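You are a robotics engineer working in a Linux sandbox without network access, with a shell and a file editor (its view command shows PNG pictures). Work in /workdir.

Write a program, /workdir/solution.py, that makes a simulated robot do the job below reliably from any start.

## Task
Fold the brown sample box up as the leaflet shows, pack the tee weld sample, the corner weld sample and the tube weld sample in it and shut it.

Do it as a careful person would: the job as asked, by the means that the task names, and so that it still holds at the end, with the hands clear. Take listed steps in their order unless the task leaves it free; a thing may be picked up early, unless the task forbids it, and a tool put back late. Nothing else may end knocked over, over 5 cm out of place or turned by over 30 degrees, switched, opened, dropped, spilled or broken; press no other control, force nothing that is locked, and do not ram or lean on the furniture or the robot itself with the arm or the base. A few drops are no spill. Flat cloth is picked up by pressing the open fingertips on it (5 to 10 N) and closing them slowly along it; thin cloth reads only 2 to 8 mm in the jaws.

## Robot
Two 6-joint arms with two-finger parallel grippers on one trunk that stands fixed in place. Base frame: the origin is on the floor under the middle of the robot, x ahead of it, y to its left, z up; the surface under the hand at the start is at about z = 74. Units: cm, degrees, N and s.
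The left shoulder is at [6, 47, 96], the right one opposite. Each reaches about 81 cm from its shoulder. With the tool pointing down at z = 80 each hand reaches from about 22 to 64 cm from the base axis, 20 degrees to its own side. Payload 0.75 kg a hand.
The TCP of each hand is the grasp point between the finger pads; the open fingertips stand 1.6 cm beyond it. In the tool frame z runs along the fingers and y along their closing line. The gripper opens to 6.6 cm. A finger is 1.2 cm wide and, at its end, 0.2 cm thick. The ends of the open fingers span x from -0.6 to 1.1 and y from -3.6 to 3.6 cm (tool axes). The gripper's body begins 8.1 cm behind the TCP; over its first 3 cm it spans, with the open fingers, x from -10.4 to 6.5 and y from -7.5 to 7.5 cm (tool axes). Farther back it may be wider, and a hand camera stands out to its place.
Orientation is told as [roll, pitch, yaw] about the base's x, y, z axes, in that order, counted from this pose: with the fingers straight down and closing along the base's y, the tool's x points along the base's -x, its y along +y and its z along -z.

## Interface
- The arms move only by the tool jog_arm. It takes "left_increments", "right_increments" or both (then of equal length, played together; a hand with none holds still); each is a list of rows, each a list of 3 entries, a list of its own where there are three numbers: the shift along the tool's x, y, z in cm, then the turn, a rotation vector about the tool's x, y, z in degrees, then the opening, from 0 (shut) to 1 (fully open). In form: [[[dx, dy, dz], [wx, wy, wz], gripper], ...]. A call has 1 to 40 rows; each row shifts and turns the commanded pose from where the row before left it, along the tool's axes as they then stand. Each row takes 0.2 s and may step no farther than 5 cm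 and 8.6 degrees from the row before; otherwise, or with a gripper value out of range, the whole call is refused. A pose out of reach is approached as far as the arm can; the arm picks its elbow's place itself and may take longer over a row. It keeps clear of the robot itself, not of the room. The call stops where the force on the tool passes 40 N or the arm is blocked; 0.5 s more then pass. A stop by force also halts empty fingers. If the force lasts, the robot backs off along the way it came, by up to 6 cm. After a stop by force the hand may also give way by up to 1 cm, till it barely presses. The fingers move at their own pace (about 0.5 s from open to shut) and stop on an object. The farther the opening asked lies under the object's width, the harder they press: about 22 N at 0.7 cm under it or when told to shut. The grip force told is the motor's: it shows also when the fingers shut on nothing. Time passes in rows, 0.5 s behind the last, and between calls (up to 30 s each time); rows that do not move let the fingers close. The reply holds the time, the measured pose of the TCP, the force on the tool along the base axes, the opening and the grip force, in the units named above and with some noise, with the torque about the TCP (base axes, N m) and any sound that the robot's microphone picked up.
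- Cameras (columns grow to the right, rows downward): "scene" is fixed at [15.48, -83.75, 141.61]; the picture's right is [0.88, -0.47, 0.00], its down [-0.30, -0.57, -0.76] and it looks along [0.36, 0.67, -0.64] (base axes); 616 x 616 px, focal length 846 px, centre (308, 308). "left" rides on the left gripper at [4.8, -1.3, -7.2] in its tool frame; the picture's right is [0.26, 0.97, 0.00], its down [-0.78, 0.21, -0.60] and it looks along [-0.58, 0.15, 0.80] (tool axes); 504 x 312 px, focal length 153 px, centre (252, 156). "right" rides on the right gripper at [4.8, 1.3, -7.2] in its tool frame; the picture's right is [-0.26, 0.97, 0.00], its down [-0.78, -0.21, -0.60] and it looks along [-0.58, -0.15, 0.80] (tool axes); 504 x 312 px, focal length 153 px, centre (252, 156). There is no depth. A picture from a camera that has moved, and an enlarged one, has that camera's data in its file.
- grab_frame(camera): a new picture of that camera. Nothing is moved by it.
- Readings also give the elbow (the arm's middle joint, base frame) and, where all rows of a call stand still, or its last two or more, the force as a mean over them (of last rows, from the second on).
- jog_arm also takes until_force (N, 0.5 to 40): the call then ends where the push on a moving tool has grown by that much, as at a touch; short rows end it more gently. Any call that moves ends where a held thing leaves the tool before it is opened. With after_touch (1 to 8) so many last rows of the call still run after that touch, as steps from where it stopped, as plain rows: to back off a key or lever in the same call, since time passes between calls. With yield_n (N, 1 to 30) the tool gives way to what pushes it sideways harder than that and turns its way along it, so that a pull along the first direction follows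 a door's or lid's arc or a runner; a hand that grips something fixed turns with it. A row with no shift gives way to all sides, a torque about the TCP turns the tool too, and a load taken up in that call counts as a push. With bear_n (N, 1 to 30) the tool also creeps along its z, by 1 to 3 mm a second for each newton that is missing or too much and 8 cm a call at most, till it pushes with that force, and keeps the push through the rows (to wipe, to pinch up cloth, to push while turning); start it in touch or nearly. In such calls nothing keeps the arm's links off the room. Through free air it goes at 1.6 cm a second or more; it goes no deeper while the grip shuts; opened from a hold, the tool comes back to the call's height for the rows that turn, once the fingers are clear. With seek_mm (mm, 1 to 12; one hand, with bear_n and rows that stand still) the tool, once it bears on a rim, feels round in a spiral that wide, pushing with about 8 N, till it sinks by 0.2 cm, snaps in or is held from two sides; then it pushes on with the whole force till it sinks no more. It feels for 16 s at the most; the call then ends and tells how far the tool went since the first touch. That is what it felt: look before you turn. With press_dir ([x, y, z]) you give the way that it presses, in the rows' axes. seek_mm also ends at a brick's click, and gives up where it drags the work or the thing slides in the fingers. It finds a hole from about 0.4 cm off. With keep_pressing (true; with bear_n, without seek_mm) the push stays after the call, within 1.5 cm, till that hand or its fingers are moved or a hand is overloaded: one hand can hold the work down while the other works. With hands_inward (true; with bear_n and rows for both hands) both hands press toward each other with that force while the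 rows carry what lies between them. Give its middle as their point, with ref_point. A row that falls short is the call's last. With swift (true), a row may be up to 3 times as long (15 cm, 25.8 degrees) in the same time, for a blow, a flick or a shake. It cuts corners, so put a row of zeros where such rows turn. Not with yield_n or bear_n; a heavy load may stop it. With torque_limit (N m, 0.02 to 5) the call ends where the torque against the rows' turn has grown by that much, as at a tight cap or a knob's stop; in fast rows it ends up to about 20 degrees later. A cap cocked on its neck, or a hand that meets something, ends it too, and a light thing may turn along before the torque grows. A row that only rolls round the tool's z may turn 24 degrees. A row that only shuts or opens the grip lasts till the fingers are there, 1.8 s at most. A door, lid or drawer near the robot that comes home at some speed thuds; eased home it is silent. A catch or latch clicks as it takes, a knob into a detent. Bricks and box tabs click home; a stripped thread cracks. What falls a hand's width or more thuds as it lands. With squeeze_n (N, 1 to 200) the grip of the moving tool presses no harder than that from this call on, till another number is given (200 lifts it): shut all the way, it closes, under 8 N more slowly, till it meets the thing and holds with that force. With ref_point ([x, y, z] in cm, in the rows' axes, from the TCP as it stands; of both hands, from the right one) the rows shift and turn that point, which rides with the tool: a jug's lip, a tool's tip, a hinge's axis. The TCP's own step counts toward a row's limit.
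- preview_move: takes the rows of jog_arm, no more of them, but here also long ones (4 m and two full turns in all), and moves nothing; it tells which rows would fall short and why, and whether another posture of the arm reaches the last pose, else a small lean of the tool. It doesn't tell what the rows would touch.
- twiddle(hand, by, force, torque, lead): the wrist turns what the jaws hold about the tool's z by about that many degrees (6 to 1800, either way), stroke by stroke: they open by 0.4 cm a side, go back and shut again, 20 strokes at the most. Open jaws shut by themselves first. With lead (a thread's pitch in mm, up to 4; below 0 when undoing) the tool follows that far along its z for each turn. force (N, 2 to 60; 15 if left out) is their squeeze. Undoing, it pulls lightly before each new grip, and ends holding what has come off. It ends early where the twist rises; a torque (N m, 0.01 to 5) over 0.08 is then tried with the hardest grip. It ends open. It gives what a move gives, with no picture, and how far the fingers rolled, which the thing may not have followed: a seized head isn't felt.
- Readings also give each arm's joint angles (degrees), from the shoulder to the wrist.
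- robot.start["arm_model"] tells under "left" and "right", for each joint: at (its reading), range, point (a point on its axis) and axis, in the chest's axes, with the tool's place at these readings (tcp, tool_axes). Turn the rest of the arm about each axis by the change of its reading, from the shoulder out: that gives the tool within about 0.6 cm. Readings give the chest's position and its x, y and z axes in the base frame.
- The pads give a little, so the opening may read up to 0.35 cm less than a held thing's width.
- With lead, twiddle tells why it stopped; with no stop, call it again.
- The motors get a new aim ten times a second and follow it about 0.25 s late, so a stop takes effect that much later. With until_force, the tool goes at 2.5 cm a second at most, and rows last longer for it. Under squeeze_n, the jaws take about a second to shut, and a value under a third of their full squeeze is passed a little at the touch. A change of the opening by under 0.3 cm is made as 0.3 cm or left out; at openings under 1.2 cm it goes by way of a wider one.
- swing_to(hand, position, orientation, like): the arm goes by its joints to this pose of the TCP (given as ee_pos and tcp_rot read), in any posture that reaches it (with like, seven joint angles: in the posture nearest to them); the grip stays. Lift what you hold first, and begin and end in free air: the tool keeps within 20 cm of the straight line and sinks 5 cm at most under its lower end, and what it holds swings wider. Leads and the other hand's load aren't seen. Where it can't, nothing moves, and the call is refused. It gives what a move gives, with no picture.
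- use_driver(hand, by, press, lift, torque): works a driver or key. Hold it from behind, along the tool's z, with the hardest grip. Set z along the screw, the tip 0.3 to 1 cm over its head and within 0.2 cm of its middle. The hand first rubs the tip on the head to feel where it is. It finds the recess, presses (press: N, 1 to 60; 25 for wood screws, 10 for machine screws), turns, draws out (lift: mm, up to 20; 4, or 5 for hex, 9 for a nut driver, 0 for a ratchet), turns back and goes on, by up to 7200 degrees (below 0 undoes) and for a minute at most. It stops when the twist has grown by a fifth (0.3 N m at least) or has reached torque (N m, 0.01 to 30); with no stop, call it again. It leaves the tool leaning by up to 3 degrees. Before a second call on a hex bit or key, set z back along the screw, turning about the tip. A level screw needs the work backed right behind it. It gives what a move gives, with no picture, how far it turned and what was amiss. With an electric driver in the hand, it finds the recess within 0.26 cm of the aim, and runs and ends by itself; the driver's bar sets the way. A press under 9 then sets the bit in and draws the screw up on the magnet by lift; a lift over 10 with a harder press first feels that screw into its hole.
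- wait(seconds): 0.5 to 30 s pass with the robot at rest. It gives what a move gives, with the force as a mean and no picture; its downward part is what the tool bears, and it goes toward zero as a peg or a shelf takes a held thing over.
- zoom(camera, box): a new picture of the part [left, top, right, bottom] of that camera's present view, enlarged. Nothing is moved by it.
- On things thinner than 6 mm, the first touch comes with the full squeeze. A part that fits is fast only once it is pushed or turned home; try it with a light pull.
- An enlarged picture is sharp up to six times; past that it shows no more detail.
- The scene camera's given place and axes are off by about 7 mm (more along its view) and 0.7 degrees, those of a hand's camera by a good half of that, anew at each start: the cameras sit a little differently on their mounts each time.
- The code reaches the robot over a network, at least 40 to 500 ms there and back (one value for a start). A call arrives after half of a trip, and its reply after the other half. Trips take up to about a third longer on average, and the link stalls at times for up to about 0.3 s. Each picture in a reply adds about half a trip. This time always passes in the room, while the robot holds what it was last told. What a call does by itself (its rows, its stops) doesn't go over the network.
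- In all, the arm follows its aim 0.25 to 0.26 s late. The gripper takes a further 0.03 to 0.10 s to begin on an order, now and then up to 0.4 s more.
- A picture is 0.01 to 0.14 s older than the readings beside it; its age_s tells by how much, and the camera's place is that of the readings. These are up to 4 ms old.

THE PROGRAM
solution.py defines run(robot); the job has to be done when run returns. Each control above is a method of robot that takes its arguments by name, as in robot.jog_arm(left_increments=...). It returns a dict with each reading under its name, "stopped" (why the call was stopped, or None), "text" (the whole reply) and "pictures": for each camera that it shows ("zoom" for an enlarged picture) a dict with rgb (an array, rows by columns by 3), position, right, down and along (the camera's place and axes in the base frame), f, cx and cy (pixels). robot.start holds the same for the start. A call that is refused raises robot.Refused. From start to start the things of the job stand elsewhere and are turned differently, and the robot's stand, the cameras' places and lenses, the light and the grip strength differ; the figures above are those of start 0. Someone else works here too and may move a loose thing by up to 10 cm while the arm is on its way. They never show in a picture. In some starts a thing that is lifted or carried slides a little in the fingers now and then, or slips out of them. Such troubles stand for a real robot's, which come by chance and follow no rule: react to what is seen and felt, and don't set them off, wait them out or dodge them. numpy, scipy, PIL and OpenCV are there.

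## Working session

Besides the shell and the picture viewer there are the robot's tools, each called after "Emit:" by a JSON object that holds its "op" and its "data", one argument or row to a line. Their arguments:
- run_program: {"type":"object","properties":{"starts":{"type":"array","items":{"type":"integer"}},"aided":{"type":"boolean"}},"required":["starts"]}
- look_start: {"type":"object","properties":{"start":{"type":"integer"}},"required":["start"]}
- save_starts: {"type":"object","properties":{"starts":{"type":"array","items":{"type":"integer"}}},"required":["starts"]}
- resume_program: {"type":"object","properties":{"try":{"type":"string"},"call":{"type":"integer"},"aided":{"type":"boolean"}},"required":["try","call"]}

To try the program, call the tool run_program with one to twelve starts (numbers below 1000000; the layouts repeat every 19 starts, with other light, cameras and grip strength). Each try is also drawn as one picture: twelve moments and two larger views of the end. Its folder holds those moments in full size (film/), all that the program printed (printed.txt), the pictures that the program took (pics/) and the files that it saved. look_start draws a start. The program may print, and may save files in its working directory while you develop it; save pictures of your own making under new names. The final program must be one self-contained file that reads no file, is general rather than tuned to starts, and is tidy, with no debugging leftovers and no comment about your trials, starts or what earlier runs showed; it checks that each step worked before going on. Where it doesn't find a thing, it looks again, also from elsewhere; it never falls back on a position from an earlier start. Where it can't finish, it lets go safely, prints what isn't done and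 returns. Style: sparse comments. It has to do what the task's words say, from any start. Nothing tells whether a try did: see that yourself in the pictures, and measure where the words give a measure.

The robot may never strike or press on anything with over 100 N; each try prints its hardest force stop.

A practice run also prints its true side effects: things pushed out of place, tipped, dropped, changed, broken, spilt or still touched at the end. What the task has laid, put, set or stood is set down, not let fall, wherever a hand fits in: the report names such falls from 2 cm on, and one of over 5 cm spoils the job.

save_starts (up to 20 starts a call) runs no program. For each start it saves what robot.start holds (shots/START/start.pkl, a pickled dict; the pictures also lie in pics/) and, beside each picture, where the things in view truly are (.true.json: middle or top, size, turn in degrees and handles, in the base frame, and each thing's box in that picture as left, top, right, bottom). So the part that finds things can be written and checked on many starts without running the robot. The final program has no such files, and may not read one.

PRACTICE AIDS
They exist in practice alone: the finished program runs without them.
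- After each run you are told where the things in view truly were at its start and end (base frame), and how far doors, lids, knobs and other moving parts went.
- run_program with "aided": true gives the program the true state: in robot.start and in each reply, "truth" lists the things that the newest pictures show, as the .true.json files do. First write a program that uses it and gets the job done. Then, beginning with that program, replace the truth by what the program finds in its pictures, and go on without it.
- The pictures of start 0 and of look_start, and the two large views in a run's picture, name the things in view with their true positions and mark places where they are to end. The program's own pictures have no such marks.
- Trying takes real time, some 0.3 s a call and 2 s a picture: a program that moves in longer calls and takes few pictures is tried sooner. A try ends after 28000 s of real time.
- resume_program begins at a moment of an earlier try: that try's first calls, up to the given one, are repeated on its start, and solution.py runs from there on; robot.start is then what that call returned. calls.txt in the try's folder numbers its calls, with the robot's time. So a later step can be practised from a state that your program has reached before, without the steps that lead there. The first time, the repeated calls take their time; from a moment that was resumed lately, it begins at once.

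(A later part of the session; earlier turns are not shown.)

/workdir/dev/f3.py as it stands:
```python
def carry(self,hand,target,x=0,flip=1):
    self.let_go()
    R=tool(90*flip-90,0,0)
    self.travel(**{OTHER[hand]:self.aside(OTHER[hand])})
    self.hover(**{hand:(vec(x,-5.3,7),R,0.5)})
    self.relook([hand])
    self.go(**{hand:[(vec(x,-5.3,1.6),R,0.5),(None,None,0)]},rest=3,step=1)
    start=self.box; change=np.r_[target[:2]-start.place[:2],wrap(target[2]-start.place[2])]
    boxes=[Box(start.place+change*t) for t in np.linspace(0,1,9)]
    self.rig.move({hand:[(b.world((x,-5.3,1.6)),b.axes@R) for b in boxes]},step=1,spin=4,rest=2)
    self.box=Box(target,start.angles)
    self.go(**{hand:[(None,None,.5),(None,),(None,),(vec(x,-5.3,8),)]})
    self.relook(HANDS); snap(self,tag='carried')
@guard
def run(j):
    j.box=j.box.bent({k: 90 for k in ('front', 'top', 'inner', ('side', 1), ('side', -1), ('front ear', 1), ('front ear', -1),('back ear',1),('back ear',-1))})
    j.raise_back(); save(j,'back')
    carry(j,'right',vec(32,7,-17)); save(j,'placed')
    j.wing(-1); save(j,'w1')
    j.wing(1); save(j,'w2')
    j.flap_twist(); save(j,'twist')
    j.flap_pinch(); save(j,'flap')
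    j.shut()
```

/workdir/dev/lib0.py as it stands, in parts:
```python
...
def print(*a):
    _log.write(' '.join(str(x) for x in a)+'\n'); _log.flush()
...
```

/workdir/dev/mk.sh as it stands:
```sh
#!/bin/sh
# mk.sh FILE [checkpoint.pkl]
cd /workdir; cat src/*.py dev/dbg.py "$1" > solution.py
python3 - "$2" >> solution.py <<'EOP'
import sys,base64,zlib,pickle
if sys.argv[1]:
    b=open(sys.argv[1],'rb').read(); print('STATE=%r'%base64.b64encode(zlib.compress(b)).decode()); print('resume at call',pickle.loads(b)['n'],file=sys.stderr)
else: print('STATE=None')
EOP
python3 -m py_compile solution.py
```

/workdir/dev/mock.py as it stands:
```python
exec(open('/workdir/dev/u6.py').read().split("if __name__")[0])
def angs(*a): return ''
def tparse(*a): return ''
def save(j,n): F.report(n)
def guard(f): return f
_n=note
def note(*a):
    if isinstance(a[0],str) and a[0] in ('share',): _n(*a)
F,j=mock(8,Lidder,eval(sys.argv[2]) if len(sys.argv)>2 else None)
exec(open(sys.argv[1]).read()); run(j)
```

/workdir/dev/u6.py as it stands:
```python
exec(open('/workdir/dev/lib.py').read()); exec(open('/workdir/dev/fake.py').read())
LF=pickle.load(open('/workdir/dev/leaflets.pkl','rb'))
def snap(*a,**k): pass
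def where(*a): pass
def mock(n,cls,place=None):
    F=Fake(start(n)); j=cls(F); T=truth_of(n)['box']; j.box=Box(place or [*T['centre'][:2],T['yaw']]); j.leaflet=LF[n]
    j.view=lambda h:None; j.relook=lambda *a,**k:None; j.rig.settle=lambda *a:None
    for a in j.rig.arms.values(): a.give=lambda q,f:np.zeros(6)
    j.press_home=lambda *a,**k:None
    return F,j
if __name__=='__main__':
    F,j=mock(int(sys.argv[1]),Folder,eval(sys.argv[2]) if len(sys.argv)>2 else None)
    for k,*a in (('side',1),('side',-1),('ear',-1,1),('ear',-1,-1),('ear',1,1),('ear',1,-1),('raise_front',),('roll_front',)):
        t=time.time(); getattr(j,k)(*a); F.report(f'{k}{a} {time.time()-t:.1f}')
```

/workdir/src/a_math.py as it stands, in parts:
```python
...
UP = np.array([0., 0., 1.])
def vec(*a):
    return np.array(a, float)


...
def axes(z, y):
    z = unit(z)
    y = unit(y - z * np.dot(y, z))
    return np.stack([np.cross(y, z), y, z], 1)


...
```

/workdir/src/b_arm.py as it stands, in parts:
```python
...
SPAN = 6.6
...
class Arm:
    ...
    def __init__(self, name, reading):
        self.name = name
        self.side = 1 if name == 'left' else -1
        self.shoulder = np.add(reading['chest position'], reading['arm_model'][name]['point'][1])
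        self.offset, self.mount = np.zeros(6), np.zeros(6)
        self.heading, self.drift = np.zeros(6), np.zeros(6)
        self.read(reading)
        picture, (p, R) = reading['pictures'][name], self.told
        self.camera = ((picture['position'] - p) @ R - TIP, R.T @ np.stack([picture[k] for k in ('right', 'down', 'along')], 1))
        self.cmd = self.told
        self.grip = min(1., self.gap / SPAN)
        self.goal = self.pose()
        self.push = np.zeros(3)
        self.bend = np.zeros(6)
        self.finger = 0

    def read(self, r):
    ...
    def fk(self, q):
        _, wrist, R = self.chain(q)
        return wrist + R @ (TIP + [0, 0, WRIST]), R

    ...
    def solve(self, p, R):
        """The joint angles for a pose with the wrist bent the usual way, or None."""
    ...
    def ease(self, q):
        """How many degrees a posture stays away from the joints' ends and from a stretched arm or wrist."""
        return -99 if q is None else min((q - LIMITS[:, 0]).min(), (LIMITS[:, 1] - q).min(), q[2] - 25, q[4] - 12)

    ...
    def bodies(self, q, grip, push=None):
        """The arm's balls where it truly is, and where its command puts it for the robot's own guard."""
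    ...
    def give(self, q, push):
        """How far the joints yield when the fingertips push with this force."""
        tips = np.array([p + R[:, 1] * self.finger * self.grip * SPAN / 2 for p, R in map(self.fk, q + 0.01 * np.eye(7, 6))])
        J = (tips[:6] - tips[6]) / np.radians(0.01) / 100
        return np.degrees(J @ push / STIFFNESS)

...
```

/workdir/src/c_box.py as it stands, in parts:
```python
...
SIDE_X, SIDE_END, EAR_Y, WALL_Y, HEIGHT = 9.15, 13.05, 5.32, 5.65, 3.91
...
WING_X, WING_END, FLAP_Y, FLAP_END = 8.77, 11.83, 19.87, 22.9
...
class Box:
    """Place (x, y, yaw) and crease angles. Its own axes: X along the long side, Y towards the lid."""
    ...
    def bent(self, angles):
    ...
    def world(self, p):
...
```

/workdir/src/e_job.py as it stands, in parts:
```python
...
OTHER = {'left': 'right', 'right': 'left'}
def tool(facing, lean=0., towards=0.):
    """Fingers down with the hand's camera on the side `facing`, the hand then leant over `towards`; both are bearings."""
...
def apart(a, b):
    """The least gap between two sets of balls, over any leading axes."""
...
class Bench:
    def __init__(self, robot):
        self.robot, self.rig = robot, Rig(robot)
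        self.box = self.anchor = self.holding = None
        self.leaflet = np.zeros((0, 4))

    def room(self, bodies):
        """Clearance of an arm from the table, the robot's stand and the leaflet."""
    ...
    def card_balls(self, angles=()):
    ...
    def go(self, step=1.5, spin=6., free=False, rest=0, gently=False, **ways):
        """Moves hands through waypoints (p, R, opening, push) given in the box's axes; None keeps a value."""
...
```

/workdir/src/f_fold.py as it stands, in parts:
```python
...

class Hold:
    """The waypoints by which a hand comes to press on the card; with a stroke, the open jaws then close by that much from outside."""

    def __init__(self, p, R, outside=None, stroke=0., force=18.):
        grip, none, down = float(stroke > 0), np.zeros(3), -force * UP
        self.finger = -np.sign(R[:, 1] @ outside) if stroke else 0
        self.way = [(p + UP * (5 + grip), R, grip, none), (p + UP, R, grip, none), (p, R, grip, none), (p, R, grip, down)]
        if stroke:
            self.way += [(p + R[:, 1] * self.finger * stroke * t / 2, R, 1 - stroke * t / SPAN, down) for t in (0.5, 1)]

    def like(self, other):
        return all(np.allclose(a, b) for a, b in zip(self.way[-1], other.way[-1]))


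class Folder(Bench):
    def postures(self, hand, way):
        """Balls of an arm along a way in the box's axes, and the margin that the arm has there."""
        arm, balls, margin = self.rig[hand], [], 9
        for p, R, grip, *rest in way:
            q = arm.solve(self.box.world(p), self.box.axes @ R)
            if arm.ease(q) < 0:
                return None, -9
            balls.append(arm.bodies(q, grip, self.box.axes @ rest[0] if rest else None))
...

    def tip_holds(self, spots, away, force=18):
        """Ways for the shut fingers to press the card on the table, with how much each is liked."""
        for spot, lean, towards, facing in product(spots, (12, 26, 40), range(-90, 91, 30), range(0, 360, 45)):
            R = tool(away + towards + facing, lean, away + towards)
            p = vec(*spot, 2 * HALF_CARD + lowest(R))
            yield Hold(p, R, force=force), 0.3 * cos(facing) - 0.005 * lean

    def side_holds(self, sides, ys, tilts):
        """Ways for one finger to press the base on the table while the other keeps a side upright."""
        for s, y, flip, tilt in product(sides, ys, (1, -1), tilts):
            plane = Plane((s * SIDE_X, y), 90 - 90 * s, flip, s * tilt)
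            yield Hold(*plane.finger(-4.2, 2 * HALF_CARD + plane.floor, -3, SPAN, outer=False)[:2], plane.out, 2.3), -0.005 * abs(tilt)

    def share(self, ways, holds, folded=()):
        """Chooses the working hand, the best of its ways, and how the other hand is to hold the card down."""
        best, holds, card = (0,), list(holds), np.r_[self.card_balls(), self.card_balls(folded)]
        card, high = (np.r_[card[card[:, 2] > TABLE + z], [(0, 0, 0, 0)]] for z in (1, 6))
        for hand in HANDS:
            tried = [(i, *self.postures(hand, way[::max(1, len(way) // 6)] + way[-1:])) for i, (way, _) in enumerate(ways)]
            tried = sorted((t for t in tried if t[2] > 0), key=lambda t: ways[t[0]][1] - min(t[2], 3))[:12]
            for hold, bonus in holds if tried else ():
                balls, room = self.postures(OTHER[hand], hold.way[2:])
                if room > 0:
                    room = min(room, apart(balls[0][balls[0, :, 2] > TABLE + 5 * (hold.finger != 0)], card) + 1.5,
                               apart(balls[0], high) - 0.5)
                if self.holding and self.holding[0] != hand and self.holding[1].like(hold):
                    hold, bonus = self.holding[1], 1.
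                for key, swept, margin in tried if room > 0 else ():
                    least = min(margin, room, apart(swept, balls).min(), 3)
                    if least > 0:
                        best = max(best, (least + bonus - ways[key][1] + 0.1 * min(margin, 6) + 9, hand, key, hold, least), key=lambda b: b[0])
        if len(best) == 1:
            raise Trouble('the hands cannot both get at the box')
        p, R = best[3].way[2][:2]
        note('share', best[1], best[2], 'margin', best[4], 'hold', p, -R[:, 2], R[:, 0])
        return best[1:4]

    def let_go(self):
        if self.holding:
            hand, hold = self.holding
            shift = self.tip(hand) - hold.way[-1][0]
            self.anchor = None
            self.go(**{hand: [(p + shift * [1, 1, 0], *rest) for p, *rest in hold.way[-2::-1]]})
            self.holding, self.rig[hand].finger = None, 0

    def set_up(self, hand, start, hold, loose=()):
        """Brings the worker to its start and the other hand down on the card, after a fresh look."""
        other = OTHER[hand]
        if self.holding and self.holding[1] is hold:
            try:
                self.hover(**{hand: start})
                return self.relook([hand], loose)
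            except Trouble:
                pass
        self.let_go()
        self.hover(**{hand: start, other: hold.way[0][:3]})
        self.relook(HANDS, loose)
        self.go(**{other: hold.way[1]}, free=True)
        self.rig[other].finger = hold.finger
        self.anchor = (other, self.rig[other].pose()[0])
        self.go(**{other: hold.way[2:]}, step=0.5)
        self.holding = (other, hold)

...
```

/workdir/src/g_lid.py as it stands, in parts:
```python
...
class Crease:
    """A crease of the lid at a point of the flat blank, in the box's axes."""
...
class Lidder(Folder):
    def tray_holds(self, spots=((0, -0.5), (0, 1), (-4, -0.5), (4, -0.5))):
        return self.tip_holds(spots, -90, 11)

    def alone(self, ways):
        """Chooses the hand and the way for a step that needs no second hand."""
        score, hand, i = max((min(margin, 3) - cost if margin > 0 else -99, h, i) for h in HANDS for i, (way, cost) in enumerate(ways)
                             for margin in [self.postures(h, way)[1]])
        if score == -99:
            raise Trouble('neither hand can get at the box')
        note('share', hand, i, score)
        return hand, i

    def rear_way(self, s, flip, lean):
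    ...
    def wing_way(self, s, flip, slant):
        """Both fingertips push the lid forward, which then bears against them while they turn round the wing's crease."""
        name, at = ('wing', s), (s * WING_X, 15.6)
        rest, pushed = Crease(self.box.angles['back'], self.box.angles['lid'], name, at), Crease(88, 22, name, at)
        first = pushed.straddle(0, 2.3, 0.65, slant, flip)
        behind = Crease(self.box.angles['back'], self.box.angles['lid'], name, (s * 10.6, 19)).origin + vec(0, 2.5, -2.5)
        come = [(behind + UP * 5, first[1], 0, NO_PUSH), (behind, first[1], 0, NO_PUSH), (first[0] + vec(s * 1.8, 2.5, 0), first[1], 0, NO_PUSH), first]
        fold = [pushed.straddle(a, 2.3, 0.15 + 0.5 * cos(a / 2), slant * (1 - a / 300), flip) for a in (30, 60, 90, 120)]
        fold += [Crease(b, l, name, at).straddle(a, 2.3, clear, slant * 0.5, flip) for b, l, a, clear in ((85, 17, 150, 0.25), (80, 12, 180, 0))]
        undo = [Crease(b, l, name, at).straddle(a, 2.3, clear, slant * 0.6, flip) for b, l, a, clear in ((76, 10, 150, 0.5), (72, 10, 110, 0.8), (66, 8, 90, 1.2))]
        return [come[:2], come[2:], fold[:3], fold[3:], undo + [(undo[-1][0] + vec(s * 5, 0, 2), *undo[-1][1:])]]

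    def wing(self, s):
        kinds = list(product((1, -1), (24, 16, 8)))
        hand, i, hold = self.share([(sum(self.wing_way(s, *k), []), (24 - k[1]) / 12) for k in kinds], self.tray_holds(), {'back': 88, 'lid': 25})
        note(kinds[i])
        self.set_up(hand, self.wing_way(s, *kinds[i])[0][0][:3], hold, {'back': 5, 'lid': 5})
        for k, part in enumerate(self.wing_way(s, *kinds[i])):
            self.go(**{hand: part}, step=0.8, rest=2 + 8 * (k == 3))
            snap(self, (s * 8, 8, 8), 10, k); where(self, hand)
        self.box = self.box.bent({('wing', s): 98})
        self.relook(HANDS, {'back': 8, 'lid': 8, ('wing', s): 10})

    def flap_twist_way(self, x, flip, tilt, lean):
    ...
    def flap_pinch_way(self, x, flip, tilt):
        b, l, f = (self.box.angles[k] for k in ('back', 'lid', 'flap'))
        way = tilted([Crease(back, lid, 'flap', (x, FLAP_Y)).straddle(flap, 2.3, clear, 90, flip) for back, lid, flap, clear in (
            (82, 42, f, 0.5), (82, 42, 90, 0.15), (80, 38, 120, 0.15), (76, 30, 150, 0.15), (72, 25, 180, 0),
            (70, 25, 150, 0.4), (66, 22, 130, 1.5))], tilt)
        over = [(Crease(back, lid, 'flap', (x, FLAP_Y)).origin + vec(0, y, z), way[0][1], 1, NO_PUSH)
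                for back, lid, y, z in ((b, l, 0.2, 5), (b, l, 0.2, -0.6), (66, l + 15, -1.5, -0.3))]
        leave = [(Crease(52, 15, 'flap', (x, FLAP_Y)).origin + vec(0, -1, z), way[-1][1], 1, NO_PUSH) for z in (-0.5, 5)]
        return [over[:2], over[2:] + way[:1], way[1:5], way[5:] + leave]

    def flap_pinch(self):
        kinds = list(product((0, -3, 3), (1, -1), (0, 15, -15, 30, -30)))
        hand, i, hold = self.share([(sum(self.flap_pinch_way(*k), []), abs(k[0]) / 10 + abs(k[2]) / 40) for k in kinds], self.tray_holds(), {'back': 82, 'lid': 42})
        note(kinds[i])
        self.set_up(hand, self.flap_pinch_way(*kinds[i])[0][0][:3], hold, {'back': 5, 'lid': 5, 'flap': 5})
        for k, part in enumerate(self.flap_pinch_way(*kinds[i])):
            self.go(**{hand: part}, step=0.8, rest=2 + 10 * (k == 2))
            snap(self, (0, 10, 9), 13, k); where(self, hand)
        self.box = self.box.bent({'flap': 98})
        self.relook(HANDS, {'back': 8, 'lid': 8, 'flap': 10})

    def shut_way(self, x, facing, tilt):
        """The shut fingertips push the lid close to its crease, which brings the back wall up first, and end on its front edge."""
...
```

```bash
cd /workdir; python3 - <<'EOF'
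p='src/f_fold.py'; s=open(p).read()
a=s.index("class Hold:"); b=s.index("class Folder")
s=s[:a]+'''class Hold:
    """The waypoints by which a hand comes to hold the card: its shut fingertips press on it, or its jaws take a wall."""

    def __init__(self, p, R, force=18., wall=False):
        grip, none, self.wall = 0.45 * wall, np.zeros(3), wall
        self.way = [(p + UP * (5 + wall), R, grip, none), (p + UP, R, grip, none), (p, R, grip, none), (p, R, 0., -force * UP)]

    def like(self, other):
        return all(np.allclose(a, b) for a, b in zip(self.way[-1], other.way[-1]))


'''+s[b:]
a=s.index("    def side_holds(self"); b=s.index("    def share(self")
s=s[:a]+'''    def wall_holds(self):
        """Ways for the jaws to take the front wall or a side of the tray."""
        for flip in (0, 180):
            for x, lean in ((0, 0), (5, 0), (5, 20), (5, 40), (0, 30)):
                for s in (1, -1):
                    yield Hold(vec(s * x, -5.3, 1.7), tool(flip, s * lean, 0), 0, True), 0
            for s, (y, lean) in product((1, -1), ((-2.5, 0), (-2, 20), (-0.5, 40))):
                yield Hold(vec(s * SIDE_X, y, 1.7), tool(90 + flip, lean, -90), 0, True), 0

'''+s[b:]
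s=s.replace("TABLE + 5 * (hold.finger != 0)]","TABLE + 6.5 * hold.wall]")
s=s.replace("            self.holding, self.rig[hand].finger = None, 0","            self.holding = None")
s=s.replace("        self.rig[other].finger = hold.finger\n","")
s=s.replace("        self.go(**{other: hold.way[2:]}, step=0.5)\n","        self.go(**{other: hold.way[2:]}, step=0.5, rest=3 * hold.wall)\n")
s=s.replace("Hold(p, R, force=force)","Hold(p, R)").replace("def tip_holds(self, spots, away, force=18):","def tip_holds(self, spots, away):")
open(p,'w').write(s)
p='src/b_arm.py'; s=open(p).read()
s=s.replace("        self.finger = 0\n","")
s=s.replace("tips = np.array([p + R[:, 1] * self.finger * self.grip * SPAN / 2 for p, R in map(self.fk, q + 0.01 * np.eye(7, 6))])","tips = np.array([self.fk(nudged)[0] for nudged in q + 0.01 * np.eye(7, 6)])")
open(p,'w').write(s)
p='src/g_lid.py'; s=open(p).read()
a=s.index("    def tray_holds"); b=s.index("    def alone")
s=s[:a]+s[b:]
s=s.replace("self.tray_holds()","self.wall_holds()")
open(p,'w').write(s)
EOF
time python3 dev/mock.py dev/f3.py "(36,-2,-33)"; dev/mk.sh dev/f3.py runs/062_start8/ck_carried.pkl
```

```text
share left 7 1.0050685098537917
back           t=29 apart/easeL/easeR/lowL/lowR [14.5 10.9 41.7  1.8 27.8]
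placed         t=43 apart/easeL/easeR/lowL/lowR [14.8 26.4 15.9 15.9  8.8]
share left 3 margin 1.273310520833661 hold [ 9.15 -0.5   1.7 ] [ 0.   -0.64  0.77] [0.   0.77 0.64]
w1             t=71 apart/easeL/easeR/lowL/lowR [ 8.1 13.4  5.1 14.4  3. ]
share left 3 margin 0.20083308670689393 hold [ 9.15 -0.5   1.7 ] [ 0.   -0.64  0.77] [0.   0.77 0.64]
w2             t=93 apart/easeL/easeR/lowL/lowR [-0.5  6.3  5.1 15.   3. ]
share left 10 margin 1.3587217028921543 hold [ 9.15 -0.5   1.7 ] [ 0.   -0.64  0.77] [0.   0.77 0.64]
twist          t=109 apart/easeL/easeR/lowL/lowR [ 5.1 26.   5.1  9.6  3. ]
share left 5 margin 1.0323446529526519 hold [ 9.15 -0.5   1.7 ] [ 0.   -0.64  0.77] [-0.   -0.77 -0.64]
flap           t=136 apart/easeL/easeR/lowL/lowR [ 1.2 36.5  5.7 14.   3. ]
share left 5 3.0
real	0m3.370s
user	0m3.308s
sys	0m0.171s
resume at call 231
```

```bash
cd /workdir; cat > dev/w1.py <<'EOF'
exec(open('/workdir/dev/u6.py').read().split("if __name__")[0])
F,j=mock(int(sys.argv[1]),Lidder,(36,-12,-20))
A={k: 90 for k in ('front', 'top', 'inner', ('side', 1), ('side', -1), ('front ear', 1), ('front ear', -1),('back ear',1),('back ear',-1))}
M=[0]
def note(*a): M[0]=a[4] if len(a)>4 else a[3]
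def best(ways,folded):
    try:
        if folded is None: j.alone([(w,0) for w in ways])
        else: j.share([(w,0) for w in ways],j.wall_holds(),folded)
        return M[0]
    except Trouble: return -1
j.box=Box((0,0,0),{**A,'back':48,'lid':5,'flap':52})
W=[([j.rear_way(s,f,l) for s in (1,-1) for f in (1,-1) for l in (40,30)],None)]+[([sum(j.wing_way(s,f,16),[]) for f in (1,-1)],{'back':88,'lid':25}) for s in (1,-1)]
W+=[([sum(j.flap_twist_way(0,f,t,45),[]) for f in (1,-1) for t in (0,20,-20)],{}),([sum(j.flap_pinch_way(0,f,t),[]) for f in (1,-1) for t in (0,20,-20)],{'back':82,'lid':42})]
W+=[([j.shut_way(0,f,t) for f in (0,180) for t in (0,20,-20)],None)]
for yaw in (-15,-35,-55,-75,-90,90,70,50):
  print('yaw',yaw)
  for x in ((28,32,36,40) if yaw<0 else (36,40,44)):
    row=[]
    for y in (-8,-4,0,4,8):
        j.box=Box((x,y,yaw),j.box.angles); row.append(''.join('.' if v<0 else str(int(min(v,9))) for v in [best(*w) for w in W]))
    print(x,*row)
EOF
time python3 dev/w1.py 8
```

```text
yaw -15
28 ..1310 ..1311 ..1213 ..0203 0.0203
32 ..1311 ..1211 ..1213 ..1213 ..1213
36 ..131. ..1312 0.1211 0.1213 0.1313
40 ..131. ..1311 0.1313 1.1312 2.1212
yaw -35
28 ..1301 ..0302 ...3.3 ...3.3 0..3.3
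32 ..1302 ...3.3 ...3.3 ...3.3 ...2.2
36 ..0301 0..3.3 0..3.3 0..2.3 0..2.0
40 ..0300 0..2.3 2..2.3 1..201 ...21.
yaw -55
28 ...312 ...313 ...313 ...313 ...313
32 ..1313 ..1313 ..1303 ..1313 ..1313
36 0.0300 0.0303 0.03.3 0.0303 ..1312
40 ...... 0..3.. 1..3.2 ...3.2 ..021.
yaw -75
28 ...... ...21. ...212 ...212 ...212
32 .0.... .0.... ...31. ...313 ...213
36 .01... ..1... ..1... ..11.. 0.1310
40 ...... ...... ..1... ..1... ..1...
yaw -90
28 ...1.2 ...2.. ...... ...2.. ...1.2
32 .0.1.. .0.... .0.... .0.... ...1..
36 .0.... .0.... .0.... ...... ......
40 .1.... ...... ...... ...... ..1...
yaw 90
36 .1.313 .1.313 .0.302 .01313 ..1313
40 .0.313 .0.3.2 .0.3.3 ...3.2 ..0313
44 0..2.2 .0.3.2 ...3.2 ...2.2 0..2.2
yaw 70
36 .1.313 .1.313 .1.313 .1.213 .00203
40 ...313 .1.313 .1.212 .0.202 .0.2.3
44 1..2.3 1..213 10.2.3 .0.2.1 ...2.2
yaw 50
36 ...313 .1.312 .1.311 .10312 .10312
40 ...303 ...313 .1.31. .10312 .10213
44 1..0.3 1..313 ...31. .1.21. .00202
real	0m19.123s
user	0m19.194s
sys	0m0.080s
```

```bash
cd /workdir; cat > dev/w3.py <<'EOF'
exec(open('/workdir/dev/u6.py').read().split("if __name__")[0])
F,j=mock(8,Lidder,eval(sys.argv[1])); s=int(sys.argv[2]); hand=sys.argv[3]
A={k: 90 for k in ('front', 'top', 'inner', ('side', 1), ('side', -1), ('front ear', 1), ('front ear', -1),('back ear',1),('back ear',-1))}
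j.box=j.box.bent({**A,'back':48,'lid':5})
W=[]
for f in (1,-1):
    w=sum(j.wing_way(s,f,16),[]); a=j.rig[hand]
    print([ 'far' if q is None else '%.0f/%.0f'%(a.ease(q),j.room(a.bodies(q,1))) for q in [a.solve(j.box.world(p),j.box.axes@R) for p,R,*_ in w]])
    b,m=j.postures(hand,w)
    if b is not None: W.append(b)
card=np.r_[j.card_balls(),j.card_balls({'back':88,'lid':25})]; high=card[card[:,2]>80]; card=card[card[:,2]>75]
a=j.rig[OTHER[hand]]
for hold,_ in j.wall_holds():
    p,R=hold.way[-1][:2]; q=a.solve(j.box.world(p),j.box.axes@R)
    if a.ease(q)<0: print(p,-R[:,2],'ease',a.ease(q)); continue
    B=a.bodies(q,.3); print(p,-R[:,2],R[:,0],'ease %.0f room %.1f card %.1f high %.1f'%(a.ease(q),j.room(B),apart(B[0][B[0,:,2]>80.5],card),apart(B[0],high)),[apart(b,B).min().round(1) for b in W])
EOF
python3 dev/w3.py "(32,0,-85)" 1 right
```

```text
['20/21', '18/16', '35/15', '36/13', '39/12', '37/12', '32/12', '30/11', '38/13', '32/17', '28/16', '24/16', '13/15', '22/17']
['18/20', '16/15', '34/17', '35/15', '38/14', '37/14', '32/13', '29/12', '37/14', '33/17', '29/18', '24/17', '13/15', '22/17']
[ 0.  -5.3  1.7] [-0. -0.  1.] [ 1. -0.  0.] ease 10 room 2.6 card -1.4 high -1.4 [np.float64(-4.4), np.float64(0.3)]
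[ 0.  -5.3  1.7] [-0. -0.  1.] [ 1. -0.  0.] ease 10 room 2.6 card -1.4 high -1.4 [np.float64(-4.4), np.float64(0.3)]
[ 5.  -5.3  1.7] [-0. -0.  1.] [ 1. -0.  0.] ease 8 room 2.9 card -1.4 high -1.4 [np.float64(-4.8), np.float64(-2.2)]
[-5.  -5.3  1.7] [-0. -0.  1.] [ 1. -0.  0.] ease 12 room 2.3 card -1.3 high -1.3 [np.float64(0.2), np.float64(4.7)]
[ 5.  -5.3  1.7] [ 0.34 -0.    0.94] ease -99
[-5.  -5.3  1.7] [-0.34 -0.    0.94] [ 0.94 -0.    0.34] ease 11 room 1.4 card -1.0 high -1.0 [np.float64(5.9), np.float64(6.8)]
[ 5.  -5.3  1.7] [ 0.64 -0.    0.77] ease -99
[-5.  -5.3  1.7] [-0.64 -0.    0.77] [ 0.77 -0.    0.64] ease 8 room 0.1 card -0.1 high -0.1 [np.float64(8.3), np.float64(9.9)]
[ 0.  -5.3  1.7] [ 0.5  -0.    0.87] ease -99
[ 0.  -5.3  1.7] [-0.5  -0.    0.87] [ 0.87 -0.    0.5 ] ease 5 room 1.1 card -0.6 high -0.6 [np.float64(4.8), np.float64(4.6)]
[ 9.15 -2.5   1.7 ] [-0. -0.  1.] ease -99
[ 9.15 -2.    1.7 ] [ 0.   -0.34  0.94] ease -0.018613429604158682
[ 9.15 -0.5   1.7 ] [ 0.   -0.64  0.77] ease -0.9639579436160943
[-9.15 -2.5   1.7 ] [-0. -0.  1.] [0. 1. 0.] ease 34 room 2.8 card -1.4 high -1.4 [np.float64(2.6), np.float64(4.6)]
[-9.15 -2.    1.7 ] [ 0.   -0.34  0.94] [0.   0.94 0.34] ease 29 room -1.6 card 0.7 high 0.8 [np.float64(4.5), np.float64(6.0)]
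[-9.15 -0.5   1.7 ] [ 0.   -0.64  0.77] [0.   0.77 0.64] ease 31 room -3.2 card 2.8 high 2.9 [np.float64(6.8), np.float64(8.1)]
[ 0.  -5.3  1.7] [-0. -0.  1.] [-1.  0.  0.] ease 21 room 2.6 card -1.4 high -1.4 [np.float64(-5.1), np.float64(-1.6)]
[ 0.  -5.3  1.7] [-0. -0.  1.] [-1.  0.  0.] ease 21 room 2.6 card -1.4 high -1.4 [np.float64(-5.1), np.float64(-1.6)]
[ 5.  -5.3  1.7] [-0. -0.  1.] [-1.  0.  0.] ease 10 room 3.0 card -1.3 high -1.3 [np.float64(-4.9), np.float64(-2.6)]
[-5.  -5.3  1.7] [-0. -0.  1.] [-1.  0.  0.] ease 29 room 2.3 card -1.4 high -1.4 [np.float64(-0.7), np.float64(-0.4)]
[ 5.  -5.3  1.7] [ 0.34 -0.    0.94] ease -99
[-5.  -5.3  1.7] [-0.34 -0.    0.94] [-0.94  0.   -0.34] ease 13 room 1.7 card -1.2 high -1.2 [np.float64(-0.9), np.float64(1.5)]
[ 5.  -5.3  1.7] [ 0.64 -0.    0.77] ease -99
[-5.  -5.3  1.7] [-0.64 -0.    0.77] [-0.77  0.   -0.64] ease 7 room 0.4 card -0.4 high -0.4 [np.float64(2.9), np.float64(6.4)]
[ 0.  -5.3  1.7] [ 0.5  -0.    0.87] ease -99
[ 0.  -5.3  1.7] [-0.5  -0.    0.87] [-0.87  0.   -0.5 ] ease 6 room 1.4 card -0.9 high -0.9 [np.float64(-2.0), np.float64(-0.3)]
[ 9.15 -2.5   1.7 ] [-0. -0.  1.] ease -99
[ 9.15 -2.    1.7 ] [ 0.   -0.34  0.94] ease -0.6233364830065398
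[ 9.15 -0.5   1.7 ] [ 0.   -0.64  0.77] ease -0.5932419307399641
[-9.15 -2.5   1.7 ] [-0. -0.  1.] [-0. -1.  0.] ease 33 room 4.9 card -0.4 high -0.4 [np.float64(2.4), np.float64(4.5)]
[-9.15 -2.    1.7 ] [ 0.   -0.34  0.94] [-0.   -0.94 -0.34] ease 29 room 2.3 card -1.1 high -1.1 [np.float64(4.2), np.float64(5.5)]
[-9.15 -0.5   1.7 ] [ 0.   -0.64  0.77] [-0.   -0.77 -0.64] ease 31 room 1.8 card -0.2 high 0.5 [np.float64(4.7), np.float64(7.4)]
```

```bash
cd /workdir; python3 - <<'EOF'
p='src/g_lid.py'; s=open(p).read()
s=s.replace("(s * WING_X, 15.6)","(s * WING_X, 14.5)").replace("Crease(88, 22, name, at)","Crease(85, 19, name, at)").replace("((85, 17, 150, 0.25), (80, 12, 180, 0))","((83, 16, 150, 0.25), (80, 12, 180, 0))")
s=s.replace("{'back': 88, 'lid': 25}","{'back': 85, 'lid': 19}").replace("{'back': 82, 'lid': 42}","{'back': 80, 'lid': 38}").replace("(82, 42, f, 0.5), (82, 42, 90, 0.15), (80, 38, 120, 0.15)","(80, 38, f, 0.5), (80, 38, 90, 0.15), (78, 35, 120, 0.15)")
open(p,'w').write(s)
EOF
sed -i "s/{'back':88,'lid':25}/{'back':85,'lid':19}/; s/{'back':82,'lid':42}/{'back':80,'lid':38}/" dev/w1.py dev/w3.py; python3 dev/w1.py 8; python3 dev/w3.py "(32,6,-25)" 1 left
```

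```text
yaw -15
28 ..2300 ..1301 .01203 .01203 001203
32 ..2301 ..2201 ..1203 .01203 .01203
36 ..230. ..2302 0.2201 0.2203 002303
40 ..230. ..2301 0.2303 1.2302 2.2202
yaw -35
28 ..1301 ..0302 ..0303 ..0303 0.0303
32 ..1302 ..1303 ..0303 ..0303 ..0202
36 ..1301 0.1303 0.0303 0.0203 0.0200
40 ..1300 0.1203 2.1203 1.0201 ..020.
yaw -55
28 ..0302 ..0303 ..0303 ..0303 ..0303
32 ..2303 ..1303 ..1303 ..1303 ..1303
36 0.1300 0.1303 0.1303 0.1303 ..1302
40 ..0... 0.13.. 1.1302 ..1302 ..120.
yaw -75
28 ..0... ..020. ..0202 ..0202 ..0202
32 .00... .00... ..03.. ..0303 ..0203
36 ...... ..2... ..2... ..21.. 0.2300
40 ...... ...... ..2... ..2... ..2...
yaw -90
28 ...1.2 ...2.. ...... ...2.. ...1.2
32 .0.1.. .0.... .00... ..0... ..01..
36 .0.... .0.... ...... ..0... ..0...
40 .1.... ...... ...... ...... ..1...
yaw 90
36 .20303 .11303 .11302 .11303 .02303
40 .10303 .10302 .11303 .01302 .01303
44 010202 .00302 .003.2 .00202 001202
yaw 70
36 .20303 .20303 .20303 .21203 .11203
40 .2.303 .20303 .10202 .10202 .01203
44 1..2.3 11.203 110203 .00201 .002.2
yaw 50
36 .2.303 .2.302 .21301 .21302 .20302
40 ...303 .2.303 .2.30. .21302 .20203
44 1..0.3 1..303 .2.30. .2120. .10202
['30/11', '26/8', '22/16', '24/16', '20/16', '17/16', '15/16', '15/16', '19/16', '13/16', '22/15', '25/15', '26/13', '15/13']
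['30/8', '27/5', '23/13', '25/15', '20/16', '16/16', '14/16', '13/16', '18/16', '21/16', '22/16', '23/13', '24/9', '13/9']
[ 0.  -5.3  1.7] [-0. -0.  1.] [ 1. -0.  0.] ease 18 room 3.8 card 0.5 high 0.5 [np.float64(-3.1), np.float64(1.7)]
[ 0.  -5.3  1.7] [-0. -0.  1.] [ 1. -0.  0.] ease 18 room 3.8 card 0.5 high 0.5 [np.float64(-3.1), np.float64(1.7)]
[ 5.  -5.3  1.7] [-0. -0.  1.] [ 1. -0.  0.] ease 17 room 7.2 card 0.5 high 0.5 [np.float64(-4.6), np.float64(-1.0)]
[-5.  -5.3  1.7] [-0. -0.  1.] [ 1. -0.  0.] ease 17 room 2.2 card 0.5 high 0.5 [np.float64(0.9), np.float64(5.5)]
[ 5.  -5.3  1.7] [ 0.34 -0.    0.94] [ 0.94 -0.   -0.34] ease 13 room 7.0 card 0.6 high 0.6 [np.float64(-4.0), np.float64(-3.7)]
[-5.  -5.3  1.7] [-0.34 -0.    0.94] [ 0.94 -0.    0.34] ease 14 room -1.6 card 0.7 high 0.7 [np.float64(6.4), np.float64(7.8)]
[ 5.  -5.3  1.7] [ 0.64 -0.    0.77] [ 0.77 -0.   -0.64] ease 4 room 4.0 card -0.2 high 1.1 [np.float64(-1.9), np.float64(-1.9)]
[-5.  -5.3  1.7] [-0.64 -0.    0.77] [ 0.77 -0.    0.64] ease 5 room -3.2 card 1.3 high 1.3 [np.float64(8.8), np.float64(10.8)]
[ 0.  -5.3  1.7] [ 0.5  -0.    0.87] [ 0.87 -0.   -0.5 ] ease 12 room 5.6 card 0.6 high 0.9 [np.float64(-3.6), np.float64(-2.9)]
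[ 0.  -5.3  1.7] [-0.5  -0.    0.87] [ 0.87 -0.    0.5 ] ease 13 room -3.2 card 0.4 high 1.1 [np.float64(5.2), np.float64(5.6)]
[ 9.15 -2.5   1.7 ] [-0. -0.  1.] [0. 1. 0.] ease 1 room 9.1 card -0.0 high -0.0 [np.float64(-6.0), np.float64(-4.8)]
[ 9.15 -2.    1.7 ] [ 0.   -0.34  0.94] [0.   0.94 0.34] ease 8 room 7.9 card 0.7 high 2.6 [np.float64(-1.9), np.float64(-1.8)]
[ 9.15 -0.5   1.7 ] [ 0.   -0.64  0.77] ease -2.6765221932641907
[-9.15 -2.5   1.7 ] [-0. -0.  1.] ease -0.9081312682911573
[-9.15 -2.    1.7 ] [ 0.   -0.34  0.94] [0.   0.94 0.34] ease 4 room -1.6 card 0.7 high 2.5 [np.float64(5.2), np.float64(7.1)]
[-9.15 -0.5   1.7 ] [ 0.   -0.64  0.77] ease -4.795667129911635
[ 0.  -5.3  1.7] [-0. -0.  1.] [-1.  0.  0.] ease 18 room 6.3 card 0.5 high 0.5 [np.float64(-3.6), np.float64(-0.3)]
[ 0.  -5.3  1.7] [-0. -0.  1.] [-1.  0.  0.] ease 18 room 6.3 card 0.5 high 0.5 [np.float64(-3.6), np.float64(-0.3)]
[ 5.  -5.3  1.7] [-0. -0.  1.] [-1.  0.  0.] ease 17 room 9.1 card 0.4 high 0.4 [np.float64(-5.0), np.float64(-1.6)]
[-5.  -5.3  1.7] [-0. -0.  1.] [-1.  0.  0.] ease 18 room 2.0 card 0.5 high 0.5 [np.float64(0.1), np.float64(0.8)]
[ 5.  -5.3  1.7] [ 0.34 -0.    0.94] [-0.94  0.    0.34] ease 12 room 7.9 card 0.7 high 0.7 [np.float64(-3.8), np.float64(-3.7)]
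[-5.  -5.3  1.7] [-0.34 -0.    0.94] [-0.94  0.   -0.34] ease 14 room -1.0 card 0.6 high 0.6 [np.float64(-0.2), np.float64(3.0)]
[ 5.  -5.3  1.7] [ 0.64 -0.    0.77] [-0.77  0.    0.64] ease 3 room 3.0 card 1.3 high 1.3 [np.float64(-1.2), np.float64(-1.2)]
[-5.  -5.3  1.7] [-0.64 -0.    0.77] [-0.77  0.   -0.64] ease 7 room -2.0 card -0.2 high 1.0 [np.float64(3.6), np.float64(7.6)]
[ 0.  -5.3  1.7] [ 0.5  -0.    0.87] [-0.87  0.    0.5 ] ease 12 room 5.6 card 0.4 high 1.1 [np.float64(-3.8), np.float64(-3.3)]
[ 0.  -5.3  1.7] [-0.5  -0.    0.87] [-0.87  0.   -0.5 ] ease 13 room 2.5 card 0.6 high 0.9 [np.float64(-1.4), np.float64(1.3)]
[ 9.15 -2.5   1.7 ] [-0. -0.  1.] [-0. -1.  0.] ease 7 room 9.1 card -0.6 high -0.6 [np.float64(-5.8), np.float64(-5.4)]
[ 9.15 -2.    1.7 ] [ 0.   -0.34  0.94] [-0.   -0.94 -0.34] ease 22 room 7.0 card -1.0 high -1.0 [np.float64(-4.1), np.float64(-4.2)]
[ 9.15 -0.5   1.7 ] [ 0.   -0.64  0.77] ease -1.9342651334582115
[-9.15 -2.5   1.7 ] [-0. -0.  1.] [-0. -1.  0.] ease 9 room 0.7 card -0.7 high -0.7 [np.float64(2.9), np.float64(5.1)]
[-9.15 -2.    1.7 ] [ 0.   -0.34  0.94] [-0.   -0.94 -0.34] ease 22 room 0.0 card -1.2 high -1.2 [np.float64(4.4), np.float64(6.5)]
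[-9.15 -0.5   1.7 ] [ 0.   -0.64  0.77] ease -4.01379723268326
```

```bash
cd /workdir; sed -i 's/apart(balls\[0\], high) - 0.5)/apart(balls[0], high) + 0.7)/' src/f_fold.py; python3 dev/mock.py dev/f3.py "(36,-2,-33)"; dev/mk.sh dev/f3.py runs/062_start8/ck_carried.pkl
```

```text
share left 7 1.0050685098537917
back           t=29 apart/easeL/easeR/lowL/lowR [14.5 10.9 41.7  1.8 27.8]
placed         t=43 apart/easeL/easeR/lowL/lowR [14.8 26.4 15.9 15.9  8.8]
share left 3 margin 2.161584305490738 hold [ 9.15 -2.    1.7 ] [ 0.   -0.34  0.94] [0.   0.94 0.34]
w1             t=71 apart/easeL/easeR/lowL/lowR [ 6.2 12.  15.8 13.3  8.1]
share left 0 margin 1.1563016449528027 hold [-5.  -5.3  1.7] [-0. -0.  1.] [-1.  0.  0.]
w2             t=97 apart/easeL/easeR/lowL/lowR [ 0.9 12.2 15.6 13.6  8.1]
share left 50 margin 2.553404801477212 hold [-5.  -5.3  1.7] [-0. -0.  1.] [-1.  0.  0.]
twist          t=113 apart/easeL/easeR/lowL/lowR [ 2.  23.7 15.6  9.7  9.1]
share left 5 margin 1.541445139320075 hold [ 9.15 -0.5   1.7 ] [ 0.   -0.64  0.77] [0.   0.77 0.64]
flap           t=139 apart/easeL/easeR/lowL/lowR [ 4.6 36.8  6.1 12.9  3. ]
share left 5 3.0resume at call 231
```

Emit:
{"op": "resume_program", "data": {
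  "try": "062_start8",
  "call": 231,
  "aided": true
}}

```text
start 8: the program ran to its end; ended at 550 s after 107 calls; force stops 1, the hardest at 42 N; side effects: lab box lid is still touched; picture: runs/064_start8/film.png
truly, at the start (base frame, cm): brown sample box middle [36.2, -3.8, 74.1], turned -35.0 degrees; tee weld sample middle [39.6, 24.8, 75.0], turned -35.0 degrees; brown sample box inside top [36.3, -3.6, 74.3], turned -35.0 degrees; corner weld sample middle [23.7, 20.0, 75.0], turned 99.0 degrees; tube weld sample middle [62.7, -18.0, 75.0], turned 59.0 degrees; brown sample box right front ear middle [40.7, -16.5, 74.1], turned to -0.0 degrees (shut 90.0, open 0.0); brown sample box right side middle [45.2, -10.2, 74.1], turned to 0.0 degrees (shut 90.0, open 0.0); brown sample box wall top middle [30.4, -11.8, 74.1], turned to -0.0 degrees (shut 90.0, open 0.0); brown sample box front wall middle [31.7, -10.0, 74.1], turned to -0.0 degrees (shut 90.0, open 0.0); brown sample box inner wall middle [29.1, -13.7, 74.1], turned to -0.0 degrees (shut 90.0, open 0.0); brown sample box right back ear middle [49.6, -4.0, 74.1], turned to 0.0 degrees (shut 90.0, open 0.0); brown sample box left lid wing middle [36.6, 14.3, 74.1], turned to 0.0 degrees (shut 90.0, open 0.0); brown sample box left back ear middle [31.5, 8.8, 74.1], turned to 0.0 degrees (shut 90.0, open 0.0); brown sample box back wall middle [40.6, 2.5, 74.1], turned to -0.0 degrees (shut 90.0, open 0.0); brown sample box left front ear middle [22.6, -3.7, 74.1], turned to -0.0 degrees (shut 90.0, open 0.0); brown sample box left side middle [27.1, 2.7, 74.1], turned to 0.0 degrees (shut 90.0, open 0.0)
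truly, at the end (base frame, cm): brown sample box middle [32.6, 6.4, 74.1], turned -17.0 degrees; tee weld sample middle [39.6, 24.8, 75.0], turned -35.0 degrees; brown sample box inside top [32.6, 6.5, 74.3], turned -17.0 degrees; corner weld sample middle [23.7, 20.0, 75.0], turned 99.0 degrees; tube weld sample middle [62.7, -18.0, 75.0], turned 59.0 degrees; brown sample box front wall middle [31.0, 0.9, 76.1], turned to 89.3 degrees (shut 90.0, open 0.0); brown sample box lid middle [33.1, 8.0, 78.8], turned to 96.0 degrees (shut 90.0, open 0.0); brown sample box inner wall middle [31.2, 1.6, 76.3], turned to 98.8 degrees (shut 90.0, open 0.0); brown sample box wall top middle [31.1, 1.2, 78.1], turned to 80.0 degrees (shut 90.0, open 0.0); brown sample box lid flap middle [31.2, 1.7, 80.2], turned to -4.8 degrees (shut 90.0, open 0.0); brown sample box back wall middle [34.4, 12.3, 76.0], turned to 73.3 degrees (shut 90.0, open 0.0); brown sample box right back ear middle [40.7, 9.4, 76.1], turned to 91.4 degrees (shut 90.0, open 0.0); brown sample box left back ear middle [27.5, 13.5, 76.1], turned to 89.3 degrees (shut 90.0, open 0.0); brown sample box right lid wing middle [42.7, 4.9, 79.0], turned to -2.7 degrees (shut 90.0, open 0.0); brown sample box right side middle [41.3, 3.7, 76.1], turned to 90.7 degrees (shut 90.0, open 0.0); brown sample box left lid wing middle [23.3, 10.7, 79.0], turned to -2.8 degrees (shut 90.0, open 0.0)
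truly, parts that move: brown sample box right front ear turns from 90 (shut) to 0 (open) degrees: -0 at the start, -0 to 89.5 on the way, 89.5 at the end; brown sample box right side turns from 90 (shut) to 0 (open) degrees: 0 at the start, 0 to 91.8 on the way, 90.7 at the end; brown sample box wall top turns from 90 (shut) to 0 (open) degrees: -0 at the start, -0 to 80.6 on the way, 80 at the end; brown sample box front wall turns from 90 (shut) to 0 (open) degrees: -0 at the start, -0 to 89.9 on the way, 89.3 at the end; brown sample box inner wall turns from 90 (shut) to 0 (open) degrees: -0 at the start, -0 to 100.2 on the way, 98.8 at the end; brown sample box right back ear turns from 90 (shut) to 0 (open) degrees: 0 at the start, 0 to 92.2 on the way, 91.4 at the end; brown sample box left lid wing turns from 90 (shut) to 0 (open) degrees: 0 at the start, -3 to 1.5 on the way, -2.8 at the end; brown sample box left back ear turns from 90 (shut) to 0 (open) degrees: 0 at the start, 0 to 89.4 on the way, 89.3 at the end
```

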